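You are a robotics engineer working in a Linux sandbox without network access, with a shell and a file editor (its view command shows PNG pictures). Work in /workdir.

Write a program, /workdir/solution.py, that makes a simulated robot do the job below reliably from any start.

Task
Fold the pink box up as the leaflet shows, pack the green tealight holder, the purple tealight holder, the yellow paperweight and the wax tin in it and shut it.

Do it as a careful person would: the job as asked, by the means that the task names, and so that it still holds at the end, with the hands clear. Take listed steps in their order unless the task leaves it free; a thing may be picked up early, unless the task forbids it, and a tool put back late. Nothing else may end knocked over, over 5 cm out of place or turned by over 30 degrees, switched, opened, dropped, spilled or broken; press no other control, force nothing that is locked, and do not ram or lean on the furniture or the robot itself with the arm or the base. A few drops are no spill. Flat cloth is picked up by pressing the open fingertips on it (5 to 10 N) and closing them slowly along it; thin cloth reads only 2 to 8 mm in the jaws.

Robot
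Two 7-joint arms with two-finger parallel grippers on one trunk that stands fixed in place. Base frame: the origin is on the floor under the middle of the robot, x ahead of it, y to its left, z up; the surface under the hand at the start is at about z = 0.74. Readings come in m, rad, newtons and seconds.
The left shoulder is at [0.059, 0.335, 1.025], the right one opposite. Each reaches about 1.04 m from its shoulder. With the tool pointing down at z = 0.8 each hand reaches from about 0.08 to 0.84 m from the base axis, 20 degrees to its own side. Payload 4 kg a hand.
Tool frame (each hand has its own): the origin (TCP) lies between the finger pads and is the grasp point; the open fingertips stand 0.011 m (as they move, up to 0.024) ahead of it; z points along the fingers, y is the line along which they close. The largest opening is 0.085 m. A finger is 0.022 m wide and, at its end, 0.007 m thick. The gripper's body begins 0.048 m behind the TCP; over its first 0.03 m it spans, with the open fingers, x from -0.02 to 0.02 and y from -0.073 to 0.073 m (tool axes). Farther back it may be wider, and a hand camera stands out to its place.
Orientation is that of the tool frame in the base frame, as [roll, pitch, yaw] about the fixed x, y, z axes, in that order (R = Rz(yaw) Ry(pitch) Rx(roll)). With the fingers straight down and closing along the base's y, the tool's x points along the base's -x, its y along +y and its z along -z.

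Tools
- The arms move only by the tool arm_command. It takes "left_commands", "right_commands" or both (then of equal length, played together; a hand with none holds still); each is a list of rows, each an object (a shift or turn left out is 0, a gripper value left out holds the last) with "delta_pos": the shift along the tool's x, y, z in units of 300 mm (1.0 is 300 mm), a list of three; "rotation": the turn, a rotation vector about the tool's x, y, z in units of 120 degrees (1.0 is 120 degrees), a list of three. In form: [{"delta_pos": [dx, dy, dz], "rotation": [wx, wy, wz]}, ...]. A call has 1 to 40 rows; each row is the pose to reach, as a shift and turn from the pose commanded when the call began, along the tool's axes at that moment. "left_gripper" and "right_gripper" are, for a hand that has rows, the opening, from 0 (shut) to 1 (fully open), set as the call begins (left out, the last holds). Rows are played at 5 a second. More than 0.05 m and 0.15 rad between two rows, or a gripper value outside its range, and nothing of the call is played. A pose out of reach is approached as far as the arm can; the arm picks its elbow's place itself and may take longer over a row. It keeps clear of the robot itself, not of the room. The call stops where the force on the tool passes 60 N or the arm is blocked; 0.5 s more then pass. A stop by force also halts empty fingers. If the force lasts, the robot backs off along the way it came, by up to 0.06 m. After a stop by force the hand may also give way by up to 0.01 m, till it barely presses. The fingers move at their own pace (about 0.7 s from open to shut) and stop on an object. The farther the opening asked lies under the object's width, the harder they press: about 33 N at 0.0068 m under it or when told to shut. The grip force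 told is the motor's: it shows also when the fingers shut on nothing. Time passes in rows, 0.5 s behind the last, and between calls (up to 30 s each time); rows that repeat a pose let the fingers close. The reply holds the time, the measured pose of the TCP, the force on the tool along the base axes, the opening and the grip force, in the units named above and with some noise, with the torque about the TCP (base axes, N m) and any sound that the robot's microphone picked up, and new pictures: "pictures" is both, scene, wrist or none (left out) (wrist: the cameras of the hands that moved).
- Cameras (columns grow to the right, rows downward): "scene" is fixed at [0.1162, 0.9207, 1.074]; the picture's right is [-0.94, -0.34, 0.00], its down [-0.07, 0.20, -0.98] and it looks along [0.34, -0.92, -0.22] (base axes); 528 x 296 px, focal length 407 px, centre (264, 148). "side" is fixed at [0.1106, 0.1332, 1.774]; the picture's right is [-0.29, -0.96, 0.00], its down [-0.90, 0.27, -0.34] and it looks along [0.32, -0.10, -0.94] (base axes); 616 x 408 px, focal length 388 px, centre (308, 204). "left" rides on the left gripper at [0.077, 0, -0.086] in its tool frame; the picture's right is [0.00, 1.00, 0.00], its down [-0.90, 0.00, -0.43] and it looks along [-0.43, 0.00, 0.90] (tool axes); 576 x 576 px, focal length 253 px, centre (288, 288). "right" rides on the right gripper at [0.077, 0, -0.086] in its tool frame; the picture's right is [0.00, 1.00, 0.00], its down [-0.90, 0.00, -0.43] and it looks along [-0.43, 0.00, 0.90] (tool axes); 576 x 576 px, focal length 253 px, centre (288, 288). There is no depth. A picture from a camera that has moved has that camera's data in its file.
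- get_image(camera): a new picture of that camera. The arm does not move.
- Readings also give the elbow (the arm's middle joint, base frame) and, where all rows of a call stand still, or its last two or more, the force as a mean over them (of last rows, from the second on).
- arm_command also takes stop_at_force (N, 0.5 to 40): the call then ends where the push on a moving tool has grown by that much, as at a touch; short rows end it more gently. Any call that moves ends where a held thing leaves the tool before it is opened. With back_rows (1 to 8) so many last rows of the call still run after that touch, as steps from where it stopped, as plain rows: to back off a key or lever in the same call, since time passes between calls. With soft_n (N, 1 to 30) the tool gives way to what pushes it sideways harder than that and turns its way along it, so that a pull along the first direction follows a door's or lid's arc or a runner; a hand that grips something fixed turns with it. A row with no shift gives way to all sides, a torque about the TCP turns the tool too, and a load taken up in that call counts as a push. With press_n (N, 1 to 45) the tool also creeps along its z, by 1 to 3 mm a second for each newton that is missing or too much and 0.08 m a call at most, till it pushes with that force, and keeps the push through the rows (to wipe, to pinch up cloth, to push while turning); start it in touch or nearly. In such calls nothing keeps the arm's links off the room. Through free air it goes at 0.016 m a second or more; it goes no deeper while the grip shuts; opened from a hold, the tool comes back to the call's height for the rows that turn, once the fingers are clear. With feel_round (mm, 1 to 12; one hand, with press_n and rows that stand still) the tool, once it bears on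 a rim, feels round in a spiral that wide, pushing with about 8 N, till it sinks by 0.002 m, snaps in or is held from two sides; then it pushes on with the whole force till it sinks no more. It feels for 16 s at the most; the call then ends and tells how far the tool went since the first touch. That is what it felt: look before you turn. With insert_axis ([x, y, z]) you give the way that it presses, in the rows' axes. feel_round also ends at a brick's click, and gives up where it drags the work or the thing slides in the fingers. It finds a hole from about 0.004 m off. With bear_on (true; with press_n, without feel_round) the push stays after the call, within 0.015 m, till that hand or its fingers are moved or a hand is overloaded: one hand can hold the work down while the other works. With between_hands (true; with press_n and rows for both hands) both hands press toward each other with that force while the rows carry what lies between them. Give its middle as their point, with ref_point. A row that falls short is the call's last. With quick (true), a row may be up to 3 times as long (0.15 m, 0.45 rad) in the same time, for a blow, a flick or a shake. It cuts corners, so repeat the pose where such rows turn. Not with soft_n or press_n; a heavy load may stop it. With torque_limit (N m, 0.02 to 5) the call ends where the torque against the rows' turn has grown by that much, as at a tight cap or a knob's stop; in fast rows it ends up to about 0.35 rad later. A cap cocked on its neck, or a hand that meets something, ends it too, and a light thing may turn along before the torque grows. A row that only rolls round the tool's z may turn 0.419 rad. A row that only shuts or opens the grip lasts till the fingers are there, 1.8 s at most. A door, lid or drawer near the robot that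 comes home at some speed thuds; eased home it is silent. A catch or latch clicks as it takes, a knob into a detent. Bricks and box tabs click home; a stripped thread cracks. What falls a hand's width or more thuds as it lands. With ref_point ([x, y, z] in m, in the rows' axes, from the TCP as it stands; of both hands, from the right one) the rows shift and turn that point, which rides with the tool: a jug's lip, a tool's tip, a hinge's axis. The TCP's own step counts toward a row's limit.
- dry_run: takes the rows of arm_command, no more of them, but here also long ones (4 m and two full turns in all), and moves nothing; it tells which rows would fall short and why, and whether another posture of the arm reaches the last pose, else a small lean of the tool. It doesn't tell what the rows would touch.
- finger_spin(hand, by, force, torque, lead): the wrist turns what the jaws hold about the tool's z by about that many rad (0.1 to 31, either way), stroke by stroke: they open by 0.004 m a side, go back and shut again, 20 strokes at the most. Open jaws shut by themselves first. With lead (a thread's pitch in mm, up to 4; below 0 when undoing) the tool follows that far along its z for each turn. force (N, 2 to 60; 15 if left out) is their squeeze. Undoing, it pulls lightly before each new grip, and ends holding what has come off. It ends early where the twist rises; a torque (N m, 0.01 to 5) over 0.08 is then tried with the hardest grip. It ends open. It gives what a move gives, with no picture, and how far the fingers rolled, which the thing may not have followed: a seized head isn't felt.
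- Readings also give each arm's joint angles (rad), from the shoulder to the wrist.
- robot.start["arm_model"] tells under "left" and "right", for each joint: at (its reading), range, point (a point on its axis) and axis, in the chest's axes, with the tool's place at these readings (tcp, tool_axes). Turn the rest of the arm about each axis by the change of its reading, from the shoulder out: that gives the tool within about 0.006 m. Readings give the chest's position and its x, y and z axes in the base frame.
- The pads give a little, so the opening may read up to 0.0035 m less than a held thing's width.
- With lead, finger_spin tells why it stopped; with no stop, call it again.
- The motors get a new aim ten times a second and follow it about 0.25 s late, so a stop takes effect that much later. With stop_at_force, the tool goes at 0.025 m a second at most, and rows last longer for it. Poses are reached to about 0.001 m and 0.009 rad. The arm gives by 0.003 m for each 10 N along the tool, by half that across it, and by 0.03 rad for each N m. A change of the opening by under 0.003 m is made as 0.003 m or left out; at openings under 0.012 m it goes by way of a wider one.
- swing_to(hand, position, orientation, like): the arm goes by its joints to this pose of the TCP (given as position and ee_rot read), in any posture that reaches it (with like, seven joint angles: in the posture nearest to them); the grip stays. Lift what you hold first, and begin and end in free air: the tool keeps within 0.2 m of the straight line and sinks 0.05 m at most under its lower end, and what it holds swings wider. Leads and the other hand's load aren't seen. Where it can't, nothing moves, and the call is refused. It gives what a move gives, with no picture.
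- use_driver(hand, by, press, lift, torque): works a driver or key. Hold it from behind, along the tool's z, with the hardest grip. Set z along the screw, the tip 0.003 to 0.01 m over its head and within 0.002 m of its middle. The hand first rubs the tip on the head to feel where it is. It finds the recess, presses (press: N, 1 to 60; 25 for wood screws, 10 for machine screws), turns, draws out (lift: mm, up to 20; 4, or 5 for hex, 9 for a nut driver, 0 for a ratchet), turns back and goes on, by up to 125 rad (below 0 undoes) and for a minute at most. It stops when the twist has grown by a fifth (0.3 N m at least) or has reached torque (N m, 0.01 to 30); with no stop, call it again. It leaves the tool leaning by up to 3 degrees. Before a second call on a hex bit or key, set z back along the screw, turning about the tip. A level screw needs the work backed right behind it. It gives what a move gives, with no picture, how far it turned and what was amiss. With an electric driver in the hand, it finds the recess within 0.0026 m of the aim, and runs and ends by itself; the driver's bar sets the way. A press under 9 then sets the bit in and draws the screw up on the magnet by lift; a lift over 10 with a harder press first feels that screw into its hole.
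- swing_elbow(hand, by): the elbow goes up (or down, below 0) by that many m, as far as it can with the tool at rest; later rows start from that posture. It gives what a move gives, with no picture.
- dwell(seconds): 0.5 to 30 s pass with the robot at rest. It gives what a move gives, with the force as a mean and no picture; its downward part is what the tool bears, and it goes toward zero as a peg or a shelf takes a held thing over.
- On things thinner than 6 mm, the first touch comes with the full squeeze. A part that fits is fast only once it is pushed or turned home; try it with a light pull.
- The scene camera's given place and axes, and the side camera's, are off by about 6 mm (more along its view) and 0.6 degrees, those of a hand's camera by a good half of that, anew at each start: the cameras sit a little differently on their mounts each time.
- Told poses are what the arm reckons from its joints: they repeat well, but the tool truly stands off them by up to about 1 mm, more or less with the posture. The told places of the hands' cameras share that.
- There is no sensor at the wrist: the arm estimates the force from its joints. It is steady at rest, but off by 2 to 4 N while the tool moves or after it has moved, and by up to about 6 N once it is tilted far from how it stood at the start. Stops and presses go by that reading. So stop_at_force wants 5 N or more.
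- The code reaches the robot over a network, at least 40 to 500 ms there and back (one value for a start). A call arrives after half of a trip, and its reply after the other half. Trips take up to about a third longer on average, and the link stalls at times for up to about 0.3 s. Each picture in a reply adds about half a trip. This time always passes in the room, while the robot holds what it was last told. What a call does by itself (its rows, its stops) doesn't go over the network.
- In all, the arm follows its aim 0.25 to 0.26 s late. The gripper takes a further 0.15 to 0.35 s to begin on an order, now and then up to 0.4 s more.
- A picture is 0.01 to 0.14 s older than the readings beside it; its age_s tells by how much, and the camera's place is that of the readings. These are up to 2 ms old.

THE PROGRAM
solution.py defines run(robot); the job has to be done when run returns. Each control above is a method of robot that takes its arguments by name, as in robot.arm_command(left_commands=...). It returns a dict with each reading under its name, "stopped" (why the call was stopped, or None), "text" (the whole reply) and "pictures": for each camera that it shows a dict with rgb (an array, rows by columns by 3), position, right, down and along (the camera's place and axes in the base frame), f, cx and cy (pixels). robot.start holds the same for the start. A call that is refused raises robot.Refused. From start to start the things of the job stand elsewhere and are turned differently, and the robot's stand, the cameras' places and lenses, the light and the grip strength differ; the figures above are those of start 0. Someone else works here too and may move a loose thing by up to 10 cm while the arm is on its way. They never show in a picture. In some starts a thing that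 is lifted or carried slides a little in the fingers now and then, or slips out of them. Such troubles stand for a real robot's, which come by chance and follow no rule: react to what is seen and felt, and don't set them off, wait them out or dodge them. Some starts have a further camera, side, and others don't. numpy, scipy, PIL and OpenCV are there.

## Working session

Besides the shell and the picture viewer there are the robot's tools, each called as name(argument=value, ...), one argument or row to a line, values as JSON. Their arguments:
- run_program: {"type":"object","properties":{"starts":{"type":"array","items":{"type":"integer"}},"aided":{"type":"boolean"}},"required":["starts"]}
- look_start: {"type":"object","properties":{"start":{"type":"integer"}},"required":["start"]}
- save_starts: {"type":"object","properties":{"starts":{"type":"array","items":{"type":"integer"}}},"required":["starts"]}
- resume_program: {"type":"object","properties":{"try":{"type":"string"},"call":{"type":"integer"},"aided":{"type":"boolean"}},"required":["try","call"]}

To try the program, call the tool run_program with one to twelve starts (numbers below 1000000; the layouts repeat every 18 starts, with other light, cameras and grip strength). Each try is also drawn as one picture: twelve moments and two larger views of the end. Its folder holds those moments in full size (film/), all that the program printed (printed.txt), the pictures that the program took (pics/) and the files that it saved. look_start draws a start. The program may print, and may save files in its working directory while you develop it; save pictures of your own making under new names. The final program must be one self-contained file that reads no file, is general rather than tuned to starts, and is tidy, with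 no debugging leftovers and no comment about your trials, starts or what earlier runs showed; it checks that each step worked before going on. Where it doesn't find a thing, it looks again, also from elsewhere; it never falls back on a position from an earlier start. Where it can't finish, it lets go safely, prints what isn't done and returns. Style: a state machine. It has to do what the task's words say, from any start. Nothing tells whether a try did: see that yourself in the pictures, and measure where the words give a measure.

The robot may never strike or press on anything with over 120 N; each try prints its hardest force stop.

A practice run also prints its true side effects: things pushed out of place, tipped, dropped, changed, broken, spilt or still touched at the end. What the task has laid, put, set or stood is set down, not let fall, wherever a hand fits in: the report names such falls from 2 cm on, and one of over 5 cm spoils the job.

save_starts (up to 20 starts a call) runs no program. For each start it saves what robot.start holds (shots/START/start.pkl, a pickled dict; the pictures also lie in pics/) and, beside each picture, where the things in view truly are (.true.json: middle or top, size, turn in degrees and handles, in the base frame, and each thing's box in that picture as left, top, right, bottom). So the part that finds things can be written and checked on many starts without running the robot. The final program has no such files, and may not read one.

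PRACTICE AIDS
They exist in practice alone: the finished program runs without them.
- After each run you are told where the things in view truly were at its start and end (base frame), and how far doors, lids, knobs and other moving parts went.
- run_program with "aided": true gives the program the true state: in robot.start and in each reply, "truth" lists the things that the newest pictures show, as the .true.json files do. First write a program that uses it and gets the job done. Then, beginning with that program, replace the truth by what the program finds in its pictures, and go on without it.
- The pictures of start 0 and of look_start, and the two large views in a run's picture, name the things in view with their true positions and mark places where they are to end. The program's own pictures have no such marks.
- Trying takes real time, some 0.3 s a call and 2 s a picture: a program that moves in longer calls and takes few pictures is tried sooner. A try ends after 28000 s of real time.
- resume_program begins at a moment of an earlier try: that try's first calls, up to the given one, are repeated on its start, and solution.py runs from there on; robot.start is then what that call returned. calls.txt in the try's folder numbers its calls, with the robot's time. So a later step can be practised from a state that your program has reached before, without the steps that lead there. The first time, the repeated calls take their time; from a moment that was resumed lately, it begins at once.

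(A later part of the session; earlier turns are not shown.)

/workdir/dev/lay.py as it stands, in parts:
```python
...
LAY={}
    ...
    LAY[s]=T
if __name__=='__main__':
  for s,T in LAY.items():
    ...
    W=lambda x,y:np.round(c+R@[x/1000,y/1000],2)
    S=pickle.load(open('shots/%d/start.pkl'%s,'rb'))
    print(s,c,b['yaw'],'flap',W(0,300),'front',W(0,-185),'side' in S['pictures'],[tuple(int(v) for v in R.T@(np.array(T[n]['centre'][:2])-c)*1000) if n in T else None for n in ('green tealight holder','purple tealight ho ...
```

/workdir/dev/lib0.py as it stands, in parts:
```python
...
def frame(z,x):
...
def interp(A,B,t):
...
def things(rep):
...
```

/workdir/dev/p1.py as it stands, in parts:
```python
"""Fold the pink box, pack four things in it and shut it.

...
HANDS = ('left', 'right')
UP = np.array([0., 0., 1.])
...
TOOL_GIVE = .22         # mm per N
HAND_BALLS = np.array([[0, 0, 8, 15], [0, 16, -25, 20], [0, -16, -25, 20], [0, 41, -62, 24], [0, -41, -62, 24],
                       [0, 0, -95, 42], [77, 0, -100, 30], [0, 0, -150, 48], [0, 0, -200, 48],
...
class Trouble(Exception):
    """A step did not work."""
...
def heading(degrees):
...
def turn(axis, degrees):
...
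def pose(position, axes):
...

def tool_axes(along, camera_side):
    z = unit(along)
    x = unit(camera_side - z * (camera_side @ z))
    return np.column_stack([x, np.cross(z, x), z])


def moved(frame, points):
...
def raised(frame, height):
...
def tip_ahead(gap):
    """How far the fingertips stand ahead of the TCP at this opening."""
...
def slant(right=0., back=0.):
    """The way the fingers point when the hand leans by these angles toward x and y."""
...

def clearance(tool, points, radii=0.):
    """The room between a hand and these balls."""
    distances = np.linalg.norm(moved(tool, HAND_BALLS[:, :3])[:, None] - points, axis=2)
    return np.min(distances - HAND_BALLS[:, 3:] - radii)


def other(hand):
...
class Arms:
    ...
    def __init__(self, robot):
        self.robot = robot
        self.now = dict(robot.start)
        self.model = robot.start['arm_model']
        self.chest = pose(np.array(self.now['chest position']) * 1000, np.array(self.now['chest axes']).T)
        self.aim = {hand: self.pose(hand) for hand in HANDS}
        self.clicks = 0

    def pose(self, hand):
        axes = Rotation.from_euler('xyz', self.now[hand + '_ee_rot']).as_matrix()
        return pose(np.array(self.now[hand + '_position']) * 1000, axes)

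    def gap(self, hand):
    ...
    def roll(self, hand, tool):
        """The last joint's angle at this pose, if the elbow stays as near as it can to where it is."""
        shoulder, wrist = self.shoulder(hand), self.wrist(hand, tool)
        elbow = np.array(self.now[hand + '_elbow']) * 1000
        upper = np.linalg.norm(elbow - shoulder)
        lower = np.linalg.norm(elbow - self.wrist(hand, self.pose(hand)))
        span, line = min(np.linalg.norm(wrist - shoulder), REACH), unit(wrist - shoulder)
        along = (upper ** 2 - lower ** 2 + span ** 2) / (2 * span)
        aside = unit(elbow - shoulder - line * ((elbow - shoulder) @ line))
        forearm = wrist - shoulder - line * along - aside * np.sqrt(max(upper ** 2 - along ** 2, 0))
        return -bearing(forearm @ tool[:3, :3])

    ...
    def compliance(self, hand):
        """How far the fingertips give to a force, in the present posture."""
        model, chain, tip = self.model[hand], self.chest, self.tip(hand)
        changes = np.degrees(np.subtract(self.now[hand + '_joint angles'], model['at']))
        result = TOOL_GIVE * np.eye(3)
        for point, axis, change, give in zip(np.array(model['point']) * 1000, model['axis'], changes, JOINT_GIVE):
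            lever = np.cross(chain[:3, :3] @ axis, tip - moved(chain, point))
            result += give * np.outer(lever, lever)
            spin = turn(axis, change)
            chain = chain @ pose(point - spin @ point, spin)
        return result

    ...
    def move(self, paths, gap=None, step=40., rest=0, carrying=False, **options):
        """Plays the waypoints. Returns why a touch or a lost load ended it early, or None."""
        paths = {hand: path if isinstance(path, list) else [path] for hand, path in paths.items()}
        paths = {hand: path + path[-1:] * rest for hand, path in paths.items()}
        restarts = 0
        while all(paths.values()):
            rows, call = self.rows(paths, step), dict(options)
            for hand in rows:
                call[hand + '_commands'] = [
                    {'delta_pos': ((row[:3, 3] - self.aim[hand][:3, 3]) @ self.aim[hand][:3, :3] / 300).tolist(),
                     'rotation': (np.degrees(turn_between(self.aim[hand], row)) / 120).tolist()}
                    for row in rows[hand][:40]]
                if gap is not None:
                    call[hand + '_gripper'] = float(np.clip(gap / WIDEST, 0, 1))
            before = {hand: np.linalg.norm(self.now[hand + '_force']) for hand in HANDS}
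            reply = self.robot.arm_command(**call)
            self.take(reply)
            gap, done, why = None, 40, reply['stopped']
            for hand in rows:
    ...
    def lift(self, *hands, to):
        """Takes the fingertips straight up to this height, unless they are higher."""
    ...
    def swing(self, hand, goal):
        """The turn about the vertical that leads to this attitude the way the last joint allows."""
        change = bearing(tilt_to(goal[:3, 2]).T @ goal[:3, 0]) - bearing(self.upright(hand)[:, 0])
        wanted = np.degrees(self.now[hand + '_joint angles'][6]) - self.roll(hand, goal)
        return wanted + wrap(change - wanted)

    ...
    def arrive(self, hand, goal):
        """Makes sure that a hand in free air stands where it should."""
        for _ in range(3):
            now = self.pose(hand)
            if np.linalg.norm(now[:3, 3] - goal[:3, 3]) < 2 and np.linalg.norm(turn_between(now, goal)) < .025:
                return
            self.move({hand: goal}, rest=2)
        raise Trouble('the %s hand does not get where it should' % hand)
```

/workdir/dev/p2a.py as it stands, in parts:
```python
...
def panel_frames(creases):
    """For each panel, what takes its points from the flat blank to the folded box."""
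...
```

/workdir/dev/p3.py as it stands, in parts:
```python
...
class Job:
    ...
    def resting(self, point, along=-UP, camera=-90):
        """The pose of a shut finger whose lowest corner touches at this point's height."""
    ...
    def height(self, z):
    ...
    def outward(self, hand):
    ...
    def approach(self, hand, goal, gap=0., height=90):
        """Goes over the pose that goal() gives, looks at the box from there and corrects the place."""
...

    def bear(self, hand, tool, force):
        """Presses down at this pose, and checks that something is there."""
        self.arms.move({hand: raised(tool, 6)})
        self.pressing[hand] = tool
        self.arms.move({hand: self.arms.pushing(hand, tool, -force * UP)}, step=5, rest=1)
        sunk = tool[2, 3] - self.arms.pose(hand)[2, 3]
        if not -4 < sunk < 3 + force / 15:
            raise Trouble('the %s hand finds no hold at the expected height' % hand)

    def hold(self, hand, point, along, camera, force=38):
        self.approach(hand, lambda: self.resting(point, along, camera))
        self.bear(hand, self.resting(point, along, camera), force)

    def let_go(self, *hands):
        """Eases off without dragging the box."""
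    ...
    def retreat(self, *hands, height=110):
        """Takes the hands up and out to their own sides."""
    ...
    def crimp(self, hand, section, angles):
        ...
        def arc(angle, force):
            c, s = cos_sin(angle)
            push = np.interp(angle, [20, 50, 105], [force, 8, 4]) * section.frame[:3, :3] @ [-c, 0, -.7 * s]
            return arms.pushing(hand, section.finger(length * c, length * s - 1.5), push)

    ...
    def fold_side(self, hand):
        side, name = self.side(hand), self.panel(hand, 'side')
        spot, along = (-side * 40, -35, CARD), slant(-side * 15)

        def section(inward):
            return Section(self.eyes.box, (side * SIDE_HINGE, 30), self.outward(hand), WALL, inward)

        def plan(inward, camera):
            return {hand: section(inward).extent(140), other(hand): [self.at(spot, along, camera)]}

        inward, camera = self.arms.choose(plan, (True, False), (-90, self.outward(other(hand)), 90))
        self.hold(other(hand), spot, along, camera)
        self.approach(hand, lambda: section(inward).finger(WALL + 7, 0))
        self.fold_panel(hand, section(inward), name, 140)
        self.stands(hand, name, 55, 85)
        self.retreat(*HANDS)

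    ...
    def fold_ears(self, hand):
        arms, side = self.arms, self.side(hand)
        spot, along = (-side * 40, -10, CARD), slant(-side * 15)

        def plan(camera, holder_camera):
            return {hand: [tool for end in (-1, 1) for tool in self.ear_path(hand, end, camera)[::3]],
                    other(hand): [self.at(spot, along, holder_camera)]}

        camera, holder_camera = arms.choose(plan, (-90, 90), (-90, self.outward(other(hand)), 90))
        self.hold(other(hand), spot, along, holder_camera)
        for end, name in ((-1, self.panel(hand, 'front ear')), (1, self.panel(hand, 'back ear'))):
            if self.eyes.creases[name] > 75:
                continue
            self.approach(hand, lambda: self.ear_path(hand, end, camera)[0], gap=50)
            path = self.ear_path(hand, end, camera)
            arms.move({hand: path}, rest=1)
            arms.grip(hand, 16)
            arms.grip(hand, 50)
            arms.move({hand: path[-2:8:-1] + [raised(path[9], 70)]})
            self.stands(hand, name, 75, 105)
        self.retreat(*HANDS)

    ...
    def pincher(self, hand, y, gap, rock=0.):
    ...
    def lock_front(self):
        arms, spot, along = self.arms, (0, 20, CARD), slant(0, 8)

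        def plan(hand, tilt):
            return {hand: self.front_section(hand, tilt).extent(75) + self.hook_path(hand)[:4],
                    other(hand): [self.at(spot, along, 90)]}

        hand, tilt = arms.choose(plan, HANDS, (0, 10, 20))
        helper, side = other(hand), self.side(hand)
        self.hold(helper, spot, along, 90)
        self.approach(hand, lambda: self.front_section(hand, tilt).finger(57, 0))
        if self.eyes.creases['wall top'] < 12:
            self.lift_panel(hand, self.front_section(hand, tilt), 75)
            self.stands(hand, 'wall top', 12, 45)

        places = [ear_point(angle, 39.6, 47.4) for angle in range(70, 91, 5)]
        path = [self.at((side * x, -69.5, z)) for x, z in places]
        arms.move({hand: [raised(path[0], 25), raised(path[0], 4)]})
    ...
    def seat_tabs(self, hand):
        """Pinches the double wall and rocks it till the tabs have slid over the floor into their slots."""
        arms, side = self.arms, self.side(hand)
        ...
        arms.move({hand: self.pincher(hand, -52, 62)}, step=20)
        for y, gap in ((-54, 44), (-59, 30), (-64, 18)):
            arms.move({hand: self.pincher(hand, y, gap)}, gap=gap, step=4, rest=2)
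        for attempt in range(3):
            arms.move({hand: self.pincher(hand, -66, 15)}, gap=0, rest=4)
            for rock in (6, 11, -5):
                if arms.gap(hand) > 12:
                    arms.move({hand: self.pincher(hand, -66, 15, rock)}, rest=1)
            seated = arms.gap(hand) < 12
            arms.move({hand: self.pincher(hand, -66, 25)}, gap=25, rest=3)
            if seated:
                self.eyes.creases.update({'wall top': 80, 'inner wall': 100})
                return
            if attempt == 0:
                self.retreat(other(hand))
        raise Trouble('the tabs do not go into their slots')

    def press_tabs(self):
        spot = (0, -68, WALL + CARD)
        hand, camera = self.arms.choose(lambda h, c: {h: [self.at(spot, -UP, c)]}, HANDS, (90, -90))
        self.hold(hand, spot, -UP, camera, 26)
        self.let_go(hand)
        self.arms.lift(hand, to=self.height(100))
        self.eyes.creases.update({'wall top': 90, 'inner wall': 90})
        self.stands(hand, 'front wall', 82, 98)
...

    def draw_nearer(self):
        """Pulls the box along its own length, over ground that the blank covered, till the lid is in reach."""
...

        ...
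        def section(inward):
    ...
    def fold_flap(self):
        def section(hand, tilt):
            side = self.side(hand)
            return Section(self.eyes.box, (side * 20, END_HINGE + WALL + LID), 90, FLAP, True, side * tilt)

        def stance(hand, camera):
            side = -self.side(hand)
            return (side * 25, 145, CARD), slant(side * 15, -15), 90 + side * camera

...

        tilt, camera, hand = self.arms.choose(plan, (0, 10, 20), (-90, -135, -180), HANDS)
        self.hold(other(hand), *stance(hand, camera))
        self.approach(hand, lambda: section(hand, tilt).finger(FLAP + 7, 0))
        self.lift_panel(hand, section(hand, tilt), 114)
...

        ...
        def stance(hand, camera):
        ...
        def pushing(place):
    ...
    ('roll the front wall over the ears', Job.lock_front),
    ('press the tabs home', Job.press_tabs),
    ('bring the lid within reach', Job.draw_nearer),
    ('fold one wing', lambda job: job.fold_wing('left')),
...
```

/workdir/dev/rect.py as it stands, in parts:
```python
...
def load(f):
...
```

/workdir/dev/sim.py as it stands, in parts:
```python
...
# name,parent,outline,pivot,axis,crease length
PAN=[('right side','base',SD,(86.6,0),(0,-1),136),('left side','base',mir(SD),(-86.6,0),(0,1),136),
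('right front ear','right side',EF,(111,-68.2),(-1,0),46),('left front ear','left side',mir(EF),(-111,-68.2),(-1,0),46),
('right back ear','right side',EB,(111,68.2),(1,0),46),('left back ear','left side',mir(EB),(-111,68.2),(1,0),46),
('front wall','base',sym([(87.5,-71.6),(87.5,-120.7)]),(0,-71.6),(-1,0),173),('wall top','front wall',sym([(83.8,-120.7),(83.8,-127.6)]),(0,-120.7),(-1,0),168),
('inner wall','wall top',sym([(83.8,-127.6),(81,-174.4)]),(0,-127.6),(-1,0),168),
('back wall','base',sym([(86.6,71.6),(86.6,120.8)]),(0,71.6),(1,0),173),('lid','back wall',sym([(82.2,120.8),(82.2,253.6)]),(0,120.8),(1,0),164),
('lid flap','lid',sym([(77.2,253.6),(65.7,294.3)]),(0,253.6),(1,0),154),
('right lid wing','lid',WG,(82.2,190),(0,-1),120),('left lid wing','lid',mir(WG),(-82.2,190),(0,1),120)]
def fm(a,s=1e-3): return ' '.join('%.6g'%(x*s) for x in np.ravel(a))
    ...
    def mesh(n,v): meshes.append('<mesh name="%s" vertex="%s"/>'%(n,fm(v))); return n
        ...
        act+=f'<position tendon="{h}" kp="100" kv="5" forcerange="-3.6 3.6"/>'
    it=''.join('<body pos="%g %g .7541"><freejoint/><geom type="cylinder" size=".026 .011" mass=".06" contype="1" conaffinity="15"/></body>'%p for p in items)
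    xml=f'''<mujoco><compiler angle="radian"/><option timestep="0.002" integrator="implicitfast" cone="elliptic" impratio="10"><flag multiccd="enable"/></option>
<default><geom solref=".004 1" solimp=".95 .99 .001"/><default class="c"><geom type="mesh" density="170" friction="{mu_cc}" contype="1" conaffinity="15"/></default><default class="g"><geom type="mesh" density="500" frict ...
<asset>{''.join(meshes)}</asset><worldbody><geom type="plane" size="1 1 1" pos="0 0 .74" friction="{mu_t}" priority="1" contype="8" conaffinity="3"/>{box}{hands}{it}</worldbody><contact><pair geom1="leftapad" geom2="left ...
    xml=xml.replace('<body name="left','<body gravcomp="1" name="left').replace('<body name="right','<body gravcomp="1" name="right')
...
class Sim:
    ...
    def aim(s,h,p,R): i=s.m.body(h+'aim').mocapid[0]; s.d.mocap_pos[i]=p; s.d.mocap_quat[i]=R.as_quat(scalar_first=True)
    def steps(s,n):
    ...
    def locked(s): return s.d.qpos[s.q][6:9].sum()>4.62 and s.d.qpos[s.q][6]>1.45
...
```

```bash
cd /workdir && python3 - <<'E'
s=open('/workdir/dev/p1.py').read()
s=s.replace('''            self.move({hand: goal}, rest=2)
''','''            self.aim[hand] = now
            self.move({hand: goal}, rest=2)
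''')
open('/workdir/dev/p1.py','w').write(s)
s=open('dev/sim.py').read()
old=s[s.index("    it=''.join("):s.index("    xml=f'''")]
new='''    it=''
    for k,p in enumerate(items):
        x,y,r,h,yaw=(*p,.026,.022,None)[:5] if len(p)==2 else p
        shape='type="cylinder" size="%g %g"'%(r,h/2) if yaw is None else 'type="mesh" mesh="%s"'%mesh('it%d'%k,[(r*1000*np.cos(np.radians(yaw+a)),r*1000*np.sin(np.radians(yaw+a)),z*h*500) for a in range(0,360,60) for z in (-1,1)])
        it+='<body name="it%d" pos="%g %g %g"><freejoint/><geom %s mass=".06" contype="1" conaffinity="15"/></body>'%(k,x,y,.7431+h/2,shape)
'''
s=s.replace(old,new).replace('size="1 1 1"','size="2 2 1"')
open('dev/sim.py','w').write(s)
E
cat > dev/p4.py <<'E'


def run(robot):
    job, state, failures = Job(robot), 0, 0
    while state < len(STATES):
        title, action = STATES[state]
        try:
            action(job)
            state, failures = state + 1, 0
        except (Trouble, robot.Refused) as trouble:
            print('%s: %s' % (title, trouble))
            failures += 1
            job.retreat(*HANDS)
            if failures == 3:
                print('not done: ' + ', '.join(title for title, _ in STATES[state:]))
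                return
E
cat > dev/aid.py <<'E'


# ======== development only
import json, time
SHORT={'left side':'Ls','right side':'Rs','left front ear':'LF','right front ear':'RF','left back ear':'LB','right back ear':'RB','front wall':'fw','wall top':'top','inner wall':'in','back wall':'bw','lid':'lid','flap':'flap','left wing':'Lw','right wing':'Rw'}
class Spy:
    def __init__(s,robot,model=None):
        s.r=robot; s.Refused=getattr(robot,'Refused',RuntimeError); s.start=dict(robot.start); s.T={}; s.n=0; s.job=None; s.seen={}
        if 'left_position' not in s.start: s.start={**robot.dwell(seconds=.5),**s.start}
        if 'arm_model' not in s.start: s.start['arm_model']=model
        s.note(s.start)
    def note(s,rep):
        t=rep.get('truth',[]); t=t['things'] if isinstance(t,dict) else t
        s.T.update({x['name']:x for x in t}); s.seen={x['name']:x for x in t}
    def angles(s): return {n[9:].replace('lid ',''):t['now'] for n,t in s.T.items() if 'now' in t}
    def state(s):
        A=s.angles(); b=s.T.get('pink box',{})
        return ' '.join('%s=%.0f'%(v,A[k]) for k,v in SHORT.items() if abs(A.get(k,0))>.9)+' %s %s %s'%(b.get('centre'),b.get('yaw'),b.get('tilt'))
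    def get_image(s,camera):
        rep=s.r.get_image(camera=camera); s.n+=1; s.note(rep)
        s.log('#%d pic %s %s'%(s.n,camera,s.state()))
        if rep['pictures']:
            with open('looks.jsonl','a') as f: f.write(json.dumps({'n':s.n,'cam':camera,'truth':s.T,'tools':{h:s.job.arms.pose(h).tolist() for h in HANDS},'gaps':{h:s.job.arms.gap(h) for h in HANDS},'box':s.job.eyes.box.tolist(),'creases':s.job.eyes.creases})+'\n')
        return rep
    def log(s,t):
        with open(getattr(s.r,'logname','log.txt'),'a') as f: f.write(t+'\n')
    def dwell(s,**k): s.n+=1; return s.r.dwell(**k)
    def arm_command(s,**k):
        import inspect
        rep=s.r.arm_command(**k); s.n+=1; s.note(rep); B=np.linalg.inv(s.job.eyes.box)
        who='<'.join('%s:%d'%(f.function,f.lineno) for f in inspect.stack(0)[2:5])
        out='#%d t=%.0f %s'%(s.n,rep['t'],who)
        for h in HANDS:
            if h+'_commands' in k:
                T=pose(np.array(rep[h+'_position'])*1000,Rotation.from_euler('xyz',rep[h+'_ee_rot']).as_matrix()); g=rep[h+'_opening']*1000
                out+=' | %s%d %s F%s g%.1f q7 %.0f'%(h[0],len(k[h+'_commands']),np.round(moved(B@T,[0,0,tip_ahead(g)]),1),np.round(B[:3,:3]@rep[h+'_force']).astype(int),g,np.degrees(rep[h+'_joint angles'][6]))
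        s.log(out+'\n      '+s.state())
        for l in rep['text'].split('\n'):
            if l and not l.startswith(('t:','left_','right_','chest','left joints','right joints')):
                s.log('   ! '+l)
                if 'held thing' not in l: print('  !#%d'%s.n,who,l[:150])
        return rep
class TruthEyes:
    def __init__(s,arms):
        s.arms=arms; s.spy=arms.robot; s.creases={n:0. for n in PANELS}; s.things={}; s.box=np.eye(4); s.update()
    def update(s):
        T=s.spy.T
        if 'pink box' not in T: return
        b=T['pink box']; s.box=pose([b['centre'][0]*1000,b['centre'][1]*1000,740],turn(UP,b['yaw']))
        s.creases.update(s.spy.angles())
        for n in THINGS:
            if n in T: s.things[n]=(np.array(T[n]['centre'])*1000,T[n]['yaw']+30 if 'yellow' in n else None)
    def survey(s): s.track('left'); s.track('right')
    def track(s,hand): s.spy.get_image(camera=hand); s.update()
    def measure(s,hand,name,guess):
        s.track(hand); return s.creases[name]
    def find(s,hand,name): s.track(hand)
    def places(s): return np.array([p for p,_ in s.things.values()])
    def finger_room(s,name,az): return 30
    def card_points(s):
        F=panel_frames(s.creases)
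        return np.vstack([moved(s.box@F[n],[(*(np.array(a)*(1-t)+np.array(b)*t),1.5) for a,b in zip(p[1],p[1][1:]+p[1][:1]) for t in np.arange(0,1,.2)]) for n,p in PANELS.items()])
    def inspect(s): s.track('left'); s.track('right')
def dev_run(robot,first=0,last=99,model=None,truth=True,tries=2):
    global Eyes
    if truth: Eyes=TruthEyes
    spy=Spy(robot,model); job=Job(spy); spy.job=job
    if first:
        job.arms.clicks=int(first>6)
        job.eyes.survey()
    for k,(title,action) in enumerate(STATES):
        if not first<=k<=last: continue
        for attempt in range(tries):
            try:
                action(job); print(k,'#%d t=%.0f'%(spy.n,job.arms.now['t']),spy.state() if k in (4,6,11,17) else '',getattr(robot,'report',str)()); break
            except Trouble as t:
                print(k,title,'#%d'%spy.n,'TROUBLE',t,spy.state(),getattr(robot,'report',str)()); job.retreat(*HANDS)
        else: return job
    print([(n[:3],np.round(moved(np.linalg.inv(job.eyes.box),np.array(spy.T[n]['centre'])*1000)).tolist(),spy.T[n]['tilt']) for n in THINGS if n in spy.T])
    return job
E
cat > dev/loc.py <<'E'
import sys,os,pickle,time; sys.path.insert(0,'dev')
import sim
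from sim import *
from lay import LAY
SRC=''.join(open('dev/%s.py'%f).read() for f in ('p1','p2a','p3','aid')); open('dev/_all.py','w').write(SRC)
P={}; exec(compile(SRC,'dev/_all.py','exec'),P)
P['Arms'].compliance=lambda s,h: np.eye(3)*.53
def fk(M,q):
    R=np.eye(3);t=np.zeros(3);Pt=[];A=[]
    for p,a,d in zip(M['P'],M['A'],q-M['q0']):
        Pt.append(R@p+t);A.append(R@a);r=cv2.Rodrigues(a*d)[0];t=R@(p-r@p)+t;R=R@r
    return R@M['tcp']+t,R@np.array(M['tool_axes']).T,np.array(Pt),np.array(A)
class Loc(Sim):
    Refused=RuntimeError
    def __init__(s,start,stage=0,**kw):
        T=LAY[start]; S=pickle.load(open('shots/%d/start.pkl'%start,'rb')); s.S=S; s.names4=list(P['THINGS']); s.logname='dev/loc%d.log'%start; open(s.logname,'w')
        items=[(*T[n]['centre'][:2],T[n]['size'][0]/2,T[n]['size'][2],T[n]['yaw'] if 'yellow' in n else None) for n in s.names4]
        s.M={h:dict(S['arm_model'][h]) for h in HANDS}; s.Q={}; s.chest=np.array(S['chest position']); s.worst={}; s.clicked=stage>6
        for h,M in s.M.items(): M['P']=np.array(M['point']); M['A']=np.array(M['axis']); M['A']/=np.linalg.norm(M['A'],axis=1)[:,None]; M['q0']=np.array(M['at']); s.Q[h]=M['q0'].copy()
        pk={};q0={}
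        if stage>4: pk={n:(133 if 'side' in n else 162) for n,*_ in PAN[:6]}
        if stage>6: pk.update({'front wall':91,'wall top':98,'inner wall':108}); q0={n:90 for n in ('left side','right side','left front ear','right front ear','front wall','wall top','inner wall')}
        if stage>10: pk.update({'lid flap':110,'left lid wing':170,'right lid wing':170})
        Sim.__init__(s,items=[(x+3,y,*r) for x,y,*r in items],peaks=pk,q0=q0,**{**dict(My=1.05,mu_t=.5,mu_cc=.7,mu_p=.7,mu_f=.6),**kw})
        d,m=s.d,s.m; b=T['pink box']; y=np.radians(b['yaw']); d.qpos[:7]=[*b['centre'][:2],.7415,np.cos(y/2),0,0,np.sin(y/2)]
        for k in range(4): a=m.jnt_qposadr[m.body('it%d'%k).jntadr[0]]; d.qpos[a:a+7]=[*items[k][:2],.7402+items[k][3]/2,1,0,0,0]
        for h in HANDS:
            a=m.joint(h).qposadr[0]; R=Rot.from_euler('xyz',S[h+'_ee_rot']); p=np.array(S[h+'_position']); d.qpos[a:a+7]=[*p,*R.as_quat(scalar_first=True)]; s.cmd[h]=(p,R); s.aim(h,p,R)
        d.qvel[:]=0; s.steps(100); s.start={**s.reply(),'arm_model':S['arm_model'],'chest position':S['chest position'],'chest axes':S['chest axes']}; s.worst={}
    def ik(s,h,p,R):
        M=s.M[h]; q=s.Q[h]; lo,hi=np.array(M['range']).T
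        for _ in range(8):
            t,Rr,Pt,A=fk(M,q); e=np.r_[p-s.chest-t,.2*cv2.Rodrigues(R@Rr.T)[0].ravel()]
            if np.linalg.norm(e)<3e-4: break
            J=np.vstack([np.cross(A,t-Pt).T,.2*A.T]); q=np.clip(q+J.T@np.linalg.solve(J@J.T+1e-4*np.eye(6),e),lo,hi)
        s.Q[h]=q; s.bad('ik',-np.linalg.norm(e)*1000); s.bad('q7',175-abs(np.degrees(q[6])))
    def bad(s,k,v):
        if v<s.worst.get(k,(1e9,))[0]: s.worst[k]=(round(float(v)),round(s.d.time))
    def report(s):
        w,s.worst=s.worst,{}; f,s.maxf=s.maxf,0
        return ' '.join('%s=%d@%d'%(k,*v) for k,v in w.items() if v[0]<{'ik':-1,'q7':15,'gap':12}[k])+(' F%.0f'%f if f>45 else '')
    def arm_command(s,**kw):
        T={}
        for h in HANDS:
            p,R=s.cmd[h]; T[h]=[(p+R.apply(np.array(r['delta_pos'])*.3),(R*Rot.from_rotvec(np.array(r['rotation'])*np.radians(120))).as_matrix()) for r in kw.get(h+'_commands',[])]
            last=(p,R.as_matrix())
            for t in T[h]:
                assert np.linalg.norm(t[0]-last[0])<.05 and Rot.from_matrix(t[1]@last[1].T).magnitude()<.15; last=t; s.ik(h,*t)
            T[h]=T[h] or [last]*40
        for a,b in zip(T['left'],T['right']):
            B=P['HAND_BALLS']; s.bad('gap',P['clearance'](P['pose'](a[0]*1000,a[1]),P['moved'](P['pose'](b[0]*1000,b[1]),B[:,:3]),B[:,3]))
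        return Sim.arm_command(s,**kw)
    def reply(s,stop=None):
        r=Sim.reply(s,stop); d=s.d
        if s.locked() and not s.clicked: s.clicked=True; r['text']+='\nheard: click, click'
        for h in HANDS: r[h+'_joint angles']=s.Q[h].tolist(); r[h+'_elbow']=fk(s.M[h],s.Q[h])[2][3]+s.chest
        for k,n in enumerate(s.names4):
            b=d.body('it%d'%k); M=b.xmat.reshape(3,3); r['truth'].append({'name':n,'centre':np.round(b.xpos,4).tolist(),'yaw':LAY[s.st][n]['yaw']+np.degrees(np.arctan2(M[1,0],M[0,0])),'tilt':round(float(np.degrees(np.arccos(min(1,M[2,2])))))})
        return r
if __name__=='__main__':
    first,last=int(sys.argv[1]),int(sys.argv[2])
    for st in map(int,sys.argv[3:]):
        print('=== start',st); Loc.st=st; s=Loc(st,first); t=time.time(); job=P['dev_run'](s,first,last,tries=1); print('%.0f s'%(time.time()-t),flush=True)
        pickle.dump((s.film,job.eyes.box),open('dev/film%d.pkl'%st,'wb'))
E
timeout 560 python3 dev/loc.py 0 99 7
```

```text
=== start 7
0 #4 t=2  
1 #25 t=44  ik=-606@2 q7=0@2
2 #45 t=81  
3 #69 t=115  
4 #93 t=149 Ls=67 Rs=67 LF=88 RF=88 LB=88 RB=88 [0.4283, 0.0362, 0.7415] -102.8 0 
  !#132 seat_tabs:674<lock_front:658<dev_run:1017 heard: click, click
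5 #135 t=207  
6 press the tabs home #141 TROUBLE the box does not stay where it is Ls=89 Rs=89 LF=89 RF=89 LB=88 RB=88 fw=89 top=72 in=108 bw=-1 [0.3959, 0.1682, 0.8069] -13.0 12 
19 s
```

```bash
cd /workdir && head -14 dev/loc7.log | cut -c1-190; grep -A30 '^#126 ' dev/loc7.log | cut -c1-200
```

```text
#1 pic left  [0.427, 0.036, 0.7415] -103.0 0
#2 pic right  [0.427, 0.036, 0.7415] -103.0 0
#3 t=1 lift:261<retreat:488<survey:551 | l1 [-231.6   -2.6  274.7] F[0 0 0] g85.0 q7 148 | r1 [180.6 133.6 281.6] F[0 0 0] g85.0 q7 143
       [0.427, 0.036, 0.7415] -103.0 0
#4 t=2 retreat:492<survey:551<dev_run:1017 | l5 [-243.6  -56.2  138.8] F[0 0 0] g85.0 q7 141 | r5 [243.6  56.2 138.8] F[0 0 0] g85.0 q7 138
       [0.427, 0.036, 0.7415] -103.0 0
#5 t=11 travel:304<approach:458<hold:475 | r40 [ 71.4 -25.4  95.9] F[0 0 0] g0.4 q7 5
       [0.427, 0.036, 0.7415] -103.0 0
#6 t=13 travel:304<approach:458<hold:475 | r8 [ 40.  -35.   90.8] F[0 0 0] g0.4 q7 56
       [0.427, 0.036, 0.7415] -103.0 0
#7 pic right  [0.427, 0.036, 0.7415] -103.0 0
#8 t=13 approach:461<hold:475<fold_side:564 | r1 [ 40.  -35.   90.8] F[0 0 0] g0.4 q7 56
       [0.427, 0.036, 0.7415] -103.0 0
#9 t=14 bear:467<hold:476<fold_side:564 | r3 [ 40.  -35.   10.1] F[0 0 0] g0.4 q7 57
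#126 t=196 seat_tabs:668<lock_front:658<dev_run:1017 | l12 [-130.    30.   109.8] F[0 0 0] g61.2 q7 -86
      Ls=90 Rs=90 LF=90 RF=90 LB=88 RB=88 fw=88 top=94 in=38 [0.4302, 0.0354, 0.7415] -102.7 0
#127 t=197 seat_tabs:669<lock_front:658<dev_run:1017 | l3 [-55.  -52.   89.8] F[0 0 0] g61.2 q7 -78
      Ls=90 Rs=90 LF=90 RF=90 LB=88 RB=88 fw=88 top=94 in=37 [0.4295, 0.0355, 0.7415] -102.8 0
#128 t=199 seat_tabs:670<lock_front:658<dev_run:1017 | l4 [-55.  -52.    9.8] F[0 0 0] g61.2 q7 -69
      Ls=90 Rs=90 LF=90 RF=90 LB=88 RB=88 fw=88 top=93 in=37 [0.4289, 0.0356, 0.7415] -102.8 0
#129 t=200 seat_tabs:672<lock_front:658<dev_run:1017 | l4 [-55.  -54.3   9.6] F[ 0  0 -1] g44.1 q7 -69
      Ls=89 Rs=89 LF=89 RF=89 LB=88 RB=88 fw=87 top=88 in=49 [0.4287, 0.0363, 0.7433] -103.0 1
#130 t=201 seat_tabs:672<lock_front:658<dev_run:1017 | l4 [-55.  -59.    9.7] F[0 0 0] g29.4 q7 -69
      Ls=89 Rs=89 LF=89 RF=89 LB=88 RB=88 fw=88 top=85 in=73 [0.4306, 0.0358, 0.7449] -102.8 1
#131 t=202 seat_tabs:672<lock_front:658<dev_run:1017 | l4 [-55.  -64.    9.8] F[0 0 0] g18.1 q7 -69
      Ls=89 Rs=89 LF=90 RF=90 LB=88 RB=88 fw=89 top=80 in=91 [0.4312, 0.0358, 0.7445] -102.7 2
#132 t=204 seat_tabs:674<lock_front:658<dev_run:1017 | l5 [-55.  -66.    9.7] F[0 0 0] g8.3 q7 -69
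      Ls=89 Rs=89 LF=89 RF=89 LB=88 RB=88 fw=89 top=73 in=108 [0.4335, 0.035, 0.7451] -102.8 1
   ! heard: click, click
#133 t=205 seat_tabs:679<lock_front:658<dev_run:1017 | l4 [-55.  -65.7  10.1] F[0 0 0] g24.0 q7 -69
      Ls=88 Rs=88 LF=89 RF=89 LB=88 RB=88 fw=88 top=76 in=87 [0.4278, 0.0366, 0.7415] -102.3 0
#134 t=206 lift:261<retreat:488<lock_front:659 | l3 [-55.  -66.  109.6] F[0 0 0] g24.2 q7 -80 | r3 [ 32. -33. 110.] F[0 0 0] g0.4 q7 59
      Ls=88 Rs=88 LF=89 RF=89 LB=88 RB=88 fw=88 top=75 in=87 [0.425, 0.0419, 0.8147] -102.0 16
#135 t=207 retreat:492<lock_front:659<dev_run:1017 | l6 [-243.8  -55.4  125.7] F[0 0 0] g24.2 q7 -71 | r6 [243.8  55.4 125.8] F[0 0 0] g0.4 q7 77
      Ls=88 Rs=88 LF=89 RF=89 LB=88 RB=88 fw=88 top=75 in=86 [0.4728, 0.225, 0.8244] -105.9 20
#136 t=210 travel:304<approach:458<hold:475 | l13 [ -0.1 -68.   89.5] F[0 0 0] g8.3 q7 -31
      Ls=89 Rs=89 LF=89 RF=89 LB=88 RB=88 fw=89 top=73 in=108 bw=-1 [0.2991, -0.0048, 0.8015] 167.1 16
#137 pic left Ls=89 Rs=89 LF=89 RF=89 LB=88 RB=88 fw=89 top=73 in=108 bw=-1 [0.2991, -0.0048, 0.8015] 167.1 16
#138 t=214 travel:304<approach:458<hold:475 | l14 [ -0.1 -68.   89.4] F[ 0  0 -1] g8.4 q7 38
      Ls=89 Rs=89 LF=89 RF=89 LB=88 RB=88 fw=89 top=73 in=108 bw=-1 [0.2594, 0.1291, 0.8036] 77.1 14
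#139 pic left Ls=89 Rs=89 LF=89 RF=89 LB=88 RB=88 fw=89 top=73 in=108 bw=-1 [0.2594, 0.1291, 0.8036] 77.1 14
#140 t=217 travel:304<approach:458<hold:475 | l13 [ -0.  -68.   89.5] F[0 0 0] g8.4 q7 115
      Ls=89 Rs=89 LF=89 RF=89 LB=88 RB=88 fw=89 top=72 in=108 bw=-1 [0.3959, 0.1682, 0.8069] -13.0 12
#141 pic left Ls=89 Rs=89 LF=89 RF=89 LB=88 RB=88 fw=89 top=72 in=108 bw=-1 [0.3959, 0.1682, 0.8069] -13.0 12
#142 t=217 lift:261<retreat:488<dev_run:1019 | l1 [-56.2 -68.7 110. ] F[0 0 0] g8.5 q7 118 | r1 [ 120.2 -365.   125.8] F[0 0 0] g0.4 q7 77
```

```bash
cd /workdir && cat > dev/t5.py <<'E'
import pickle,re,glob,numpy as np,sys
sys.path.insert(0,'dev')
from loc import P,fk,HANDS
class R: pass
for st in (7,0,12):
    r=R(); r.start=pickle.load(open('shots/%d/start.pkl'%st,'rb')); a=P['Arms'](r)
    print([(round(a.roll(h,a.pose(h))),round(np.degrees(a.now[h+'_joint angles'][6]))) for h in HANDS])
r.start=pickle.load(open('shots/7/start.pkl','rb')); a=P['Arms'](r); E=[]
for f in sorted(glob.glob('runs/0*7/log.txt')):
    if '17' in f: continue
    for m in re.finditer(r'(left|right) want .*? q \[(.*?)\]',open(f).read()):
        M=dict(r.start['arm_model'][m[1]]); M['P']=np.array(M['point']); M['A']=np.array(M['axis']); M['q0']=np.array(M['at']); q=np.array(eval(m[2]))
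        t,Rr,Pt,A=fk(M,q); E.append((m[1]=='left',a.roll(m[1],P['pose']((t+[0,0,1.025])*1000,Rr)),np.degrees(q[6]),*(Pt[3]*100)))
E=np.array(E)
for k in (0,1):
    e=E[E[:,0]==k]; print(np.percentile(P['wrap'](e[:,1]-e[:,2]),[0,5,25,50,75,95,100]).round()); print(e[::len(e)//8].round())
E
python3 dev/t5.py
```

```text
[(146, 148), (-142, 143)]
[(163, 164), (-141, 142)]
[(133, 133), (-142, 143)]
[-180. -172.  -69.  -49.  132.  173.  179.]
[[   0.  -91.  103.   29.  -28.   35.]
 [   0.  -15.   39.   27.  -23.   35.]
 [   0.  -11.   40.   30.  -22.   33.]
 [   0.  -95.  103.   30.  -27.   34.]
 [   0.  160.  175.   14.  -45.   40.]
 [   0.  -95.  103.   30.  -27.   34.]
 [   0. -162.  -98.   21.  -12.   33.]
 [   0. -164.  -98.   21.  -12.   33.]
 [   0.  137.  -98.   33.  -13.   25.]]
[-50. -37.  -9.   2.   6.  79. 111.]
[[  1.  56.  63.  31.  33.  34.]
 [  1. 145. 138.  31.  41.  33.]
 [  1. -98. -50.  22.  16.  35.]
 [  1. -23. -64.  10.   8.  33.]
 [  1. 176. 175.  14.  45.  39.]
 [  1. 120. 117.  32.  34.  33.]
 [  1.  22.  35.  30.  23.  33.]
 [  1.  73.  66.  43.  34.  20.]
 [  1.  67.  62.  42.  31.  21.]]
```

```bash
cd /workdir && python3 - <<'E'
s=open('/workdir/dev/p1.py').read()
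s=s.replace('''        wanted = np.degrees(self.now[hand + '_joint angles'][6]) - self.roll(hand, goal)
''','''        sense = np.sign(np.dot(self.model[hand]['axis'][6], self.model[hand]['tool_axes'][2]))
        wanted = sense * np.degrees(self.now[hand + '_joint angles'][6]) - self.roll(hand, goal)
''')
s=s.replace('''"""The last joint's angle at this pose, if the elbow stays as near as it can to where it is."""''','''"""The last joint's turn about the tool's z at this pose, if the elbow stays near where it is."""''')
open('/workdir/dev/p1.py','w').write(s)
s=open('/workdir/dev/p3.py').read()
old=s[s.index("        for y, gap in ((-54, 44)"):s.index("    def draw_nearer")]
new='''        for y, gap in ((-54, 44), (-59, 30), (-64, 18)):
            arms.move({hand: self.pincher(hand, y, gap)}, gap=gap, step=4, rest=2)
        presser = other(hand)
        top = self.resting((-side * 32, -67, WALL + CARD), slant(-side * 12))
        arms.move({presser: [raised(arms.aim[presser], 40), raised(top, 15)]}, step=15)
        for _ in range(3):
            arms.move({hand: self.pincher(hand, -66, 15)}, gap=0, rest=4)
            for rock in (6, 11, -5):
                if arms.gap(hand) > 12:
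                    arms.move({hand: self.pincher(hand, -66, 15, rock)}, rest=1)
            if arms.gap(hand) < 12:
                arms.move({hand: self.pincher(hand, -67, 15)}, gap=13, rest=3)
                self.bear(presser, top, 26)
                if arms.clicks:
                    self.eyes.creases.update({'wall top': 90, 'inner wall': 90})
                    arms.move({hand: self.pincher(hand, -65, 40)}, gap=40, rest=3)
                    arms.lift(hand, to=self.height(90))
                    return
                self.let_go(presser)
            arms.move({hand: self.pincher(hand, -65, 25)}, gap=25, rest=3)
        raise Trouble('the tabs do not click into their slots')

'''
s=s.replace(old,new).replace("    ('press the tabs home', Job.press_tabs),\n","")
open('/workdir/dev/p3.py','w').write(s)
for f in ('aid','loc'):
    s=open('/workdir/dev/%s.py'%f).read()
    s=s.replace('first>6','first>5').replace('stage>6','stage>5').replace('stage>10','stage>9').replace('(4,6,11,17)','(4,5,10,16)')
    open('/workdir/dev/%s.py'%f,'w').write(s)
E
timeout 560 python3 dev/loc.py 0 99 7
```

```text
=== start 7
0 #4 t=2  
1 #24 t=36  
2 #44 t=73  
3 #68 t=107  
4 #92 t=141 Ls=67 Rs=67 LF=88 RF=88 LB=88 RB=88 [0.4283, 0.0362, 0.7415] -102.8 0 
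  !#132 seat_tabs:678<lock_front:659<dev_run:1011 heard: click, click
5 #140 t=206 Ls=89 Rs=89 LF=90 RF=90 LB=88 RB=88 fw=89 top=76 in=98 [0.4318, 0.0352, 0.7415] -102.6 0 
6 #149 t=216  
7 #174 t=262  
8 #200 t=314  
9 fold the flap #222 TROUBLE the finger does not find the edge of the card Ls=68 Rs=67 LF=88 RF=88 LB=88 RB=88 fw=46 top=50 in=56 flap=7 Lw=91 Rw=91 [0.3923, 0.0487, 0.7416] -104.1 0 
30 s
```

```bash
cd /workdir && sed -i "s/s.clicked=True; r/s.clicked=True; d.eq_active[-3:]=True; r/" dev/loc.py && grep -A40 '^#211 ' dev/loc7.log | cut -c1-150 | sed 's/Ls=.*in=[0-9]*//' | head -26
```

```text
#211 t=334 crimp:512<lift_panel:528<fold_flap:746 | r4 [ 20.  312.3   0.7] F[0 0 8] g0.4 q7 133
       Lw=91 Rw=91 [0.3991, 0.0407, 0.7416] -101.9 0
#212 t=335 crimp:514<lift_panel:528<fold_flap:746 | r6 [ 20.2 304.7   0.8] F[ 0 10  2] g0.4 q7 131
       Lw=91 Rw=91 [0.3987, 0.041, 0.7416] -101.9 0
#213 t=336 crimp:519<lift_panel:528<fold_flap:746 | r1 [ 20.6 303.6   0.8] F[ 1 14  3] g0.4 q7 130
       Lw=91 Rw=91 [0.3981, 0.0417, 0.7416] -102.1 0
#214 t=341 crimp:520<lift_panel:528<fold_flap:746 | r22 [ 20.  291.   22.2] F[0 0 0] g0.4 q7 130
       flap=2 Lw=91 Rw=91 [0.396, 0.0441, 0.7416] -102.8 0
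#215 t=342 crimp:511<lift_panel:528<fold_flap:746 | r4 [ 20.  311.7   5.7] F[0 0 0] g0.4 q7 133
       flap=2 Lw=91 Rw=91 [0.3961, 0.0441, 0.7416] -102.8 0
#216 t=343 crimp:512<lift_panel:528<fold_flap:746 | r4 [ 20.  311.7   0.7] F[0 0 8] g0.4 q7 132
       flap=2 Lw=91 Rw=91 [0.3961, 0.0441, 0.7416] -102.8 0
#217 t=345 crimp:514<lift_panel:528<fold_flap:746 | r6 [ 20.1 301.1   0.7] F[0 4 2] g0.4 q7 131
       flap=2 Lw=91 Rw=91 [0.396, 0.0441, 0.7416] -102.9 0
#218 t=346 crimp:519<lift_panel:528<fold_flap:746 | r3 [ 20.8 299.3   0.8] F[ 2 17  3] g0.4 q7 129
       flap=2 Lw=91 Rw=91 [0.3949, 0.0456, 0.7416] -103.3 0
#219 t=350 crimp:520<lift_panel:528<fold_flap:746 | r22 [ 20.  286.8  21.8] F[0 0 0] g0.4 q7 129
       flap=7 Lw=91 Rw=91 [0.3921, 0.0487, 0.7416] -104.1 0
#220 t=352 crimp:511<lift_panel:528<fold_flap:746 | r4 [ 20.  308.1   5.7] F[0 0 0] g0.4 q7 132
       flap=7 Lw=91 Rw=91 [0.3922, 0.0487, 0.7416] -104.1 0
#221 t=353 crimp:512<lift_panel:528<fold_flap:746 | r4 [ 20.  308.1   0.7] F[0 0 8] g0.4 q7 132
       flap=7 Lw=91 Rw=91 [0.3923, 0.0487, 0.7416] -104.1 0
#222 t=354 crimp:514<lift_panel:528<fold_flap:746 | r6 [ 20.  296.1   0.7] F[0 2 2] g0.4 q7 130
       flap=7 Lw=91 Rw=91 [0.3923, 0.0487, 0.7416] -104.1 0
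#223 t=356 let_go:484<retreat:488<dev_run:1013 | l4 [-25.4 144.7  11.8] F[0 0 0] g0.4 q7 -66
       flap=7 Lw=91 Rw=91 [0.392, 0.0488, 0.7415] -104.1 0
```

```bash
cd /workdir && python3 - <<'E'
s=open('/workdir/dev/p3.py').read()
s=s.replace('''    def bear(self, hand, tool, force):
        """Presses down at this pose, and checks that something is there."""
        self.arms.move({hand: raised(tool, 6)})
        self.pressing[hand] = tool
        self.arms.move({hand: self.arms.pushing(hand, tool, -force * UP)}, step=5, rest=1)
''','''    def bear(self, hand, tool, force, brace=None):
        """Presses down at this pose, and a little toward a side if braced. Checks that something is there."""
        self.arms.move({hand: raised(tool, 6)})
        self.pressing[hand] = tool
        aside = 0 * UP if brace is None else 8 * self.eyes.box[:3, :3] @ heading(brace)
        path = [self.arms.pushing(hand, tool, push) for push in (0 * UP, -.7 * force * UP, aside - force * UP)]
        self.arms.move({hand: path}, step=5, rest=1)
''')
s=s.replace('''camera, force=38):
        self.approach(hand, lambda: self.resting(point, along, camera))
        self.bear(hand, self.resting(point, along, camera), force)''','''camera, force=40, brace=None):
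        self.approach(hand, lambda: self.resting(point, along, camera))
        self.bear(hand, self.resting(point, along, camera), force, brace)''')
s=s.replace('''        self.hold(other(hand), spot, along, camera)
        self.approach(hand, lambda: section(inward)''','''        self.hold(other(hand), spot, along, camera, brace=self.outward(hand))
        self.approach(hand, lambda: section(inward)''')
s=s.replace("self.hold(helper, spot, along, 90)","self.hold(helper, spot, along, 90, brace=-90)")
s=s.replace('''        self.hold(other(hand), *stance(hand, camera))
        self.approach(hand, lambda: section(hand, tilt)''','''        self.hold(other(hand), *stance(hand, camera), brace=90)
        self.approach(hand, lambda: section(hand, tilt)''')
s=s.replace("self.hold(other(hand), spot, along, holder_camera)","self.hold(other(hand), spot, along, holder_camera, 30)")
s=s.replace("(side * 20, END_HINGE + WALL + LID)","(side * 10, END_HINGE + WALL + LID)").replace("return (side * 25, 145, CARD)","return (side * 15, 145, CARD)")
open('/workdir/dev/p3.py','w').write(s)
E
timeout 560 python3 dev/loc.py 0 99 7
```

```text
=== start 7
0 #4 t=2  
1 #24 t=36  
2 #44 t=73  
3 #68 t=107  
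4 #92 t=141 Ls=68 Rs=67 LF=88 RF=88 LB=88 RB=88 [0.4281, 0.0365, 0.7415] -102.8 0 
  !#132 seat_tabs:680<lock_front:661<dev_run:1013 heard: click, click
5 #140 t=206 Ls=89 Rs=89 LF=90 RF=90 LB=88 RB=88 fw=89 top=89 in=90 [0.4309, 0.0357, 0.7415] -102.8 0 
6 #149 t=216  
7 #174 t=263  
8 #200 t=315  
9 fold the flap #227 TROUBLE the flap stands at 14 degrees Ls=89 Rs=89 LF=90 RF=90 LB=88 RB=88 fw=89 top=89 in=90 flap=14 Lw=91 Rw=91 [0.3823, 0.0505, 0.7416] -104.1 0 
36 s
```

```bash
cd /workdir && grep -A50 '^#205 ' dev/loc7.log | cut -c1-150 | sed 's/Ls=.*in=[0-9]*//' | head -44 | paste - - | cut -c1-200
```

```text
#205 t=321 bear:472<hold:479<fold_flap:746 | l8 [-15.  146.2   5.8] F[ 0 -6 39] g0.4 q7 -65	       Lw=91 Rw=91 [0.3924, 0.0431, 0.7415] -102.3 0
#206 t=329 travel:305<approach:459<fold_flap:747 | r40 [234.4 122.1 120.6] F[0 0 0] g0.4 q7 130	       Lw=91 Rw=91 [0.3931, 0.043, 0.7416] -102.4 0
#207 t=332 travel:305<approach:459<fold_flap:747 | r12 [ 10.  312.3  90.3] F[0 0 0] g0.4 q7 132	       Lw=91 Rw=91 [0.3931, 0.043, 0.7415] -102.3 0
#208 pic right  Lw=91 Rw=91 [0.3931, 0.043, 0.7415] -102.3 0	#209 t=332 approach:462<fold_flap:747<dev_run:1013 | r1 [ 10.  312.3  90.3] F[0 0 0] g0.4 q7 132
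       Lw=91 Rw=91 [0.3931, 0.043, 0.7415] -102.3 0	#210 t=333 crimp:513<lift_panel:530<fold_flap:748 | r3 [ 10.  312.3   5.7] F[0 0 0] g0.4 q7 131
       Lw=91 Rw=91 [0.3931, 0.043, 0.7415] -102.3 0	#211 t=335 crimp:514<lift_panel:530<fold_flap:748 | r4 [ 10.  312.3   0.7] F[0 0 8] g0.4 q7 131
       Lw=91 Rw=91 [0.3931, 0.043, 0.7416] -102.3 0	#212 t=336 crimp:516<lift_panel:530<fold_flap:748 | r6 [ 10.1 304.8   0.8] F[ 0 10  2] g0.4 q7 129
       Lw=91 Rw=91 [0.3927, 0.0432, 0.7415] -102.4 0	#213 t=337 crimp:521<lift_panel:530<fold_flap:748 | r1 [ 10.2 304.1   0.8] F[ 0 15  3] g0.4 q7 129
       Lw=91 Rw=91 [0.3922, 0.0435, 0.7415] -102.4 0	#214 t=342 crimp:522<lift_panel:530<fold_flap:748 | r22 [ 10.  291.   22.2] F[0 0 0] g0.4 q7 128
       flap=2 Lw=91 Rw=91 [0.3902, 0.045, 0.7416] -102.8 0	#215 t=343 crimp:513<lift_panel:530<fold_flap:748 | r4 [ 10.  311.8   5.7] F[0 0 0] g0.4 q7 131
       flap=2 Lw=91 Rw=91 [0.3902, 0.0449, 0.7416] -102.8 0	#216 t=344 crimp:514<lift_panel:530<fold_flap:748 | r4 [ 10.  311.8   0.7] F[0 0 8] g0.4 q7 131
       flap=2 Lw=91 Rw=91 [0.3903, 0.0449, 0.7416] -102.8 0	#217 t=346 crimp:516<lift_panel:530<fold_flap:748 | r6 [ 10.1 301.8   0.7] F[0 6 2] g0.4 q7 129
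       flap=2 Lw=91 Rw=91 [0.3901, 0.045, 0.7416] -102.8 0	#218 t=347 crimp:521<lift_panel:530<fold_flap:748 | r3 [ 10.3 300.6   0.8] F[ 1 18  3] g0.4 q7 128
       flap=2 Lw=91 Rw=91 [0.3893, 0.0456, 0.7416] -103.0 0	#219 t=351 crimp:522<lift_panel:530<fold_flap:748 | r22 [ 10.  287.5  21.8] F[0 0 0] g0.4 q7 128
       flap=9 Lw=91 Rw=91 [0.3863, 0.0478, 0.7416] -103.5 0	#220 t=353 crimp:513<lift_panel:530<fold_flap:748 | r4 [ 10.  308.8   5.7] F[0 0 0] g0.4 q7 131
       flap=9 Lw=91 Rw=91 [0.3864, 0.0477, 0.7415] -103.5 0	#221 t=354 crimp:514<lift_panel:530<fold_flap:748 | r4 [ 10.  308.8   0.7] F[0 0 8] g0.4 q7 131
       flap=9 Lw=91 Rw=91 [0.3865, 0.0477, 0.7416] -103.5 0	#222 t=355 crimp:516<lift_panel:530<fold_flap:748 | r6 [ 10.  297.4   0.7] F[0 3 2] g0.4 q7 129
       flap=9 Lw=91 Rw=91 [0.3865, 0.0477, 0.7415] -103.5 0	#223 t=356 crimp:521<lift_panel:530<fold_flap:748 | r3 [ 10.7 295.2   0.8] F[ 1 20  3] g0.4 q7 127
       flap=10 Lw=91 Rw=91 [0.385, 0.0491, 0.7416] -103.8 0	#224 t=361 crimp:522<lift_panel:530<fold_flap:748 | r22 [ 10.  286.7  21.7] F[0 8 0] g0.4 q7 127
       flap=33 Lw=91 Rw=91 [0.3822, 0.0504, 0.7416] -104.0 0	#225 t=367 crimp:524<lift_panel:530<fold_flap:748 | r27 [ 10. 254.  38.] F[0 0 0] g0.4 q7 124
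       flap=14 Lw=91 Rw=91 [0.3823, 0.0505, 0.7415] -104.1 0	#226 t=368 lift_panel:533<fold_flap:748<dev_run:1013 | r4 [ 10.  307.4  90.7] F[0 0 0] g0.4 q7 132
       flap=14 Lw=91 Rw=91 [0.3823, 0.0505, 0.7416] -104.1 0	#227 pic right  flap=14 Lw=91 Rw=91 [0.3823, 0.0505, 0.7416] -104.1 0
```

```bash
cd /workdir && python3 - <<'E'
s=open('/workdir/dev/p3.py').read()
s=s.replace("push = np.interp(angle, [20, 50, 105], [force, 8, 4]) * section.frame[:3, :3] @ [-c, 0, -.7 * s]","push = np.interp(angle, [40, 60], [force, 13]) * section.frame[:3, :3] @ [-c, 0, -s]")
open('/workdir/dev/p3.py','w').write(s)
s=open('/workdir/dev/sim.py').read()
s=s.replace('impratio="10"','impratio="10" noslip_iterations="3"')
open('/workdir/dev/sim.py','w').write(s)
E
timeout 560 python3 dev/loc.py 0 99 7
```

```text
=== start 7
0 #4 t=2  
1 #24 t=36  
2 #44 t=73  
3 #68 t=107  
4 #92 t=141 Ls=67 Rs=67 LF=88 RF=88 LB=88 RB=88 [0.4295, 0.0342, 0.7415] -102.6 0 
  !#132 seat_tabs:680<lock_front:661<dev_run:1013 heard: click, click
5 #140 t=206 Ls=89 Rs=89 LF=90 RF=89 LB=88 RB=88 fw=89 top=89 in=90 [0.4275, 0.0351, 0.7415] -102.4 0 
6 #149 t=216  
7 #169 t=253  
8 #190 t=295  
9 fold the flap #207 TROUBLE the flap stands at 16 degrees Ls=89 Rs=89 LF=90 RF=90 LB=88 RB=88 fw=89 top=87 in=92 flap=16 Lw=91 Rw=91 [0.395, 0.0455, 0.7416] -103.6 0 
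64 s
```

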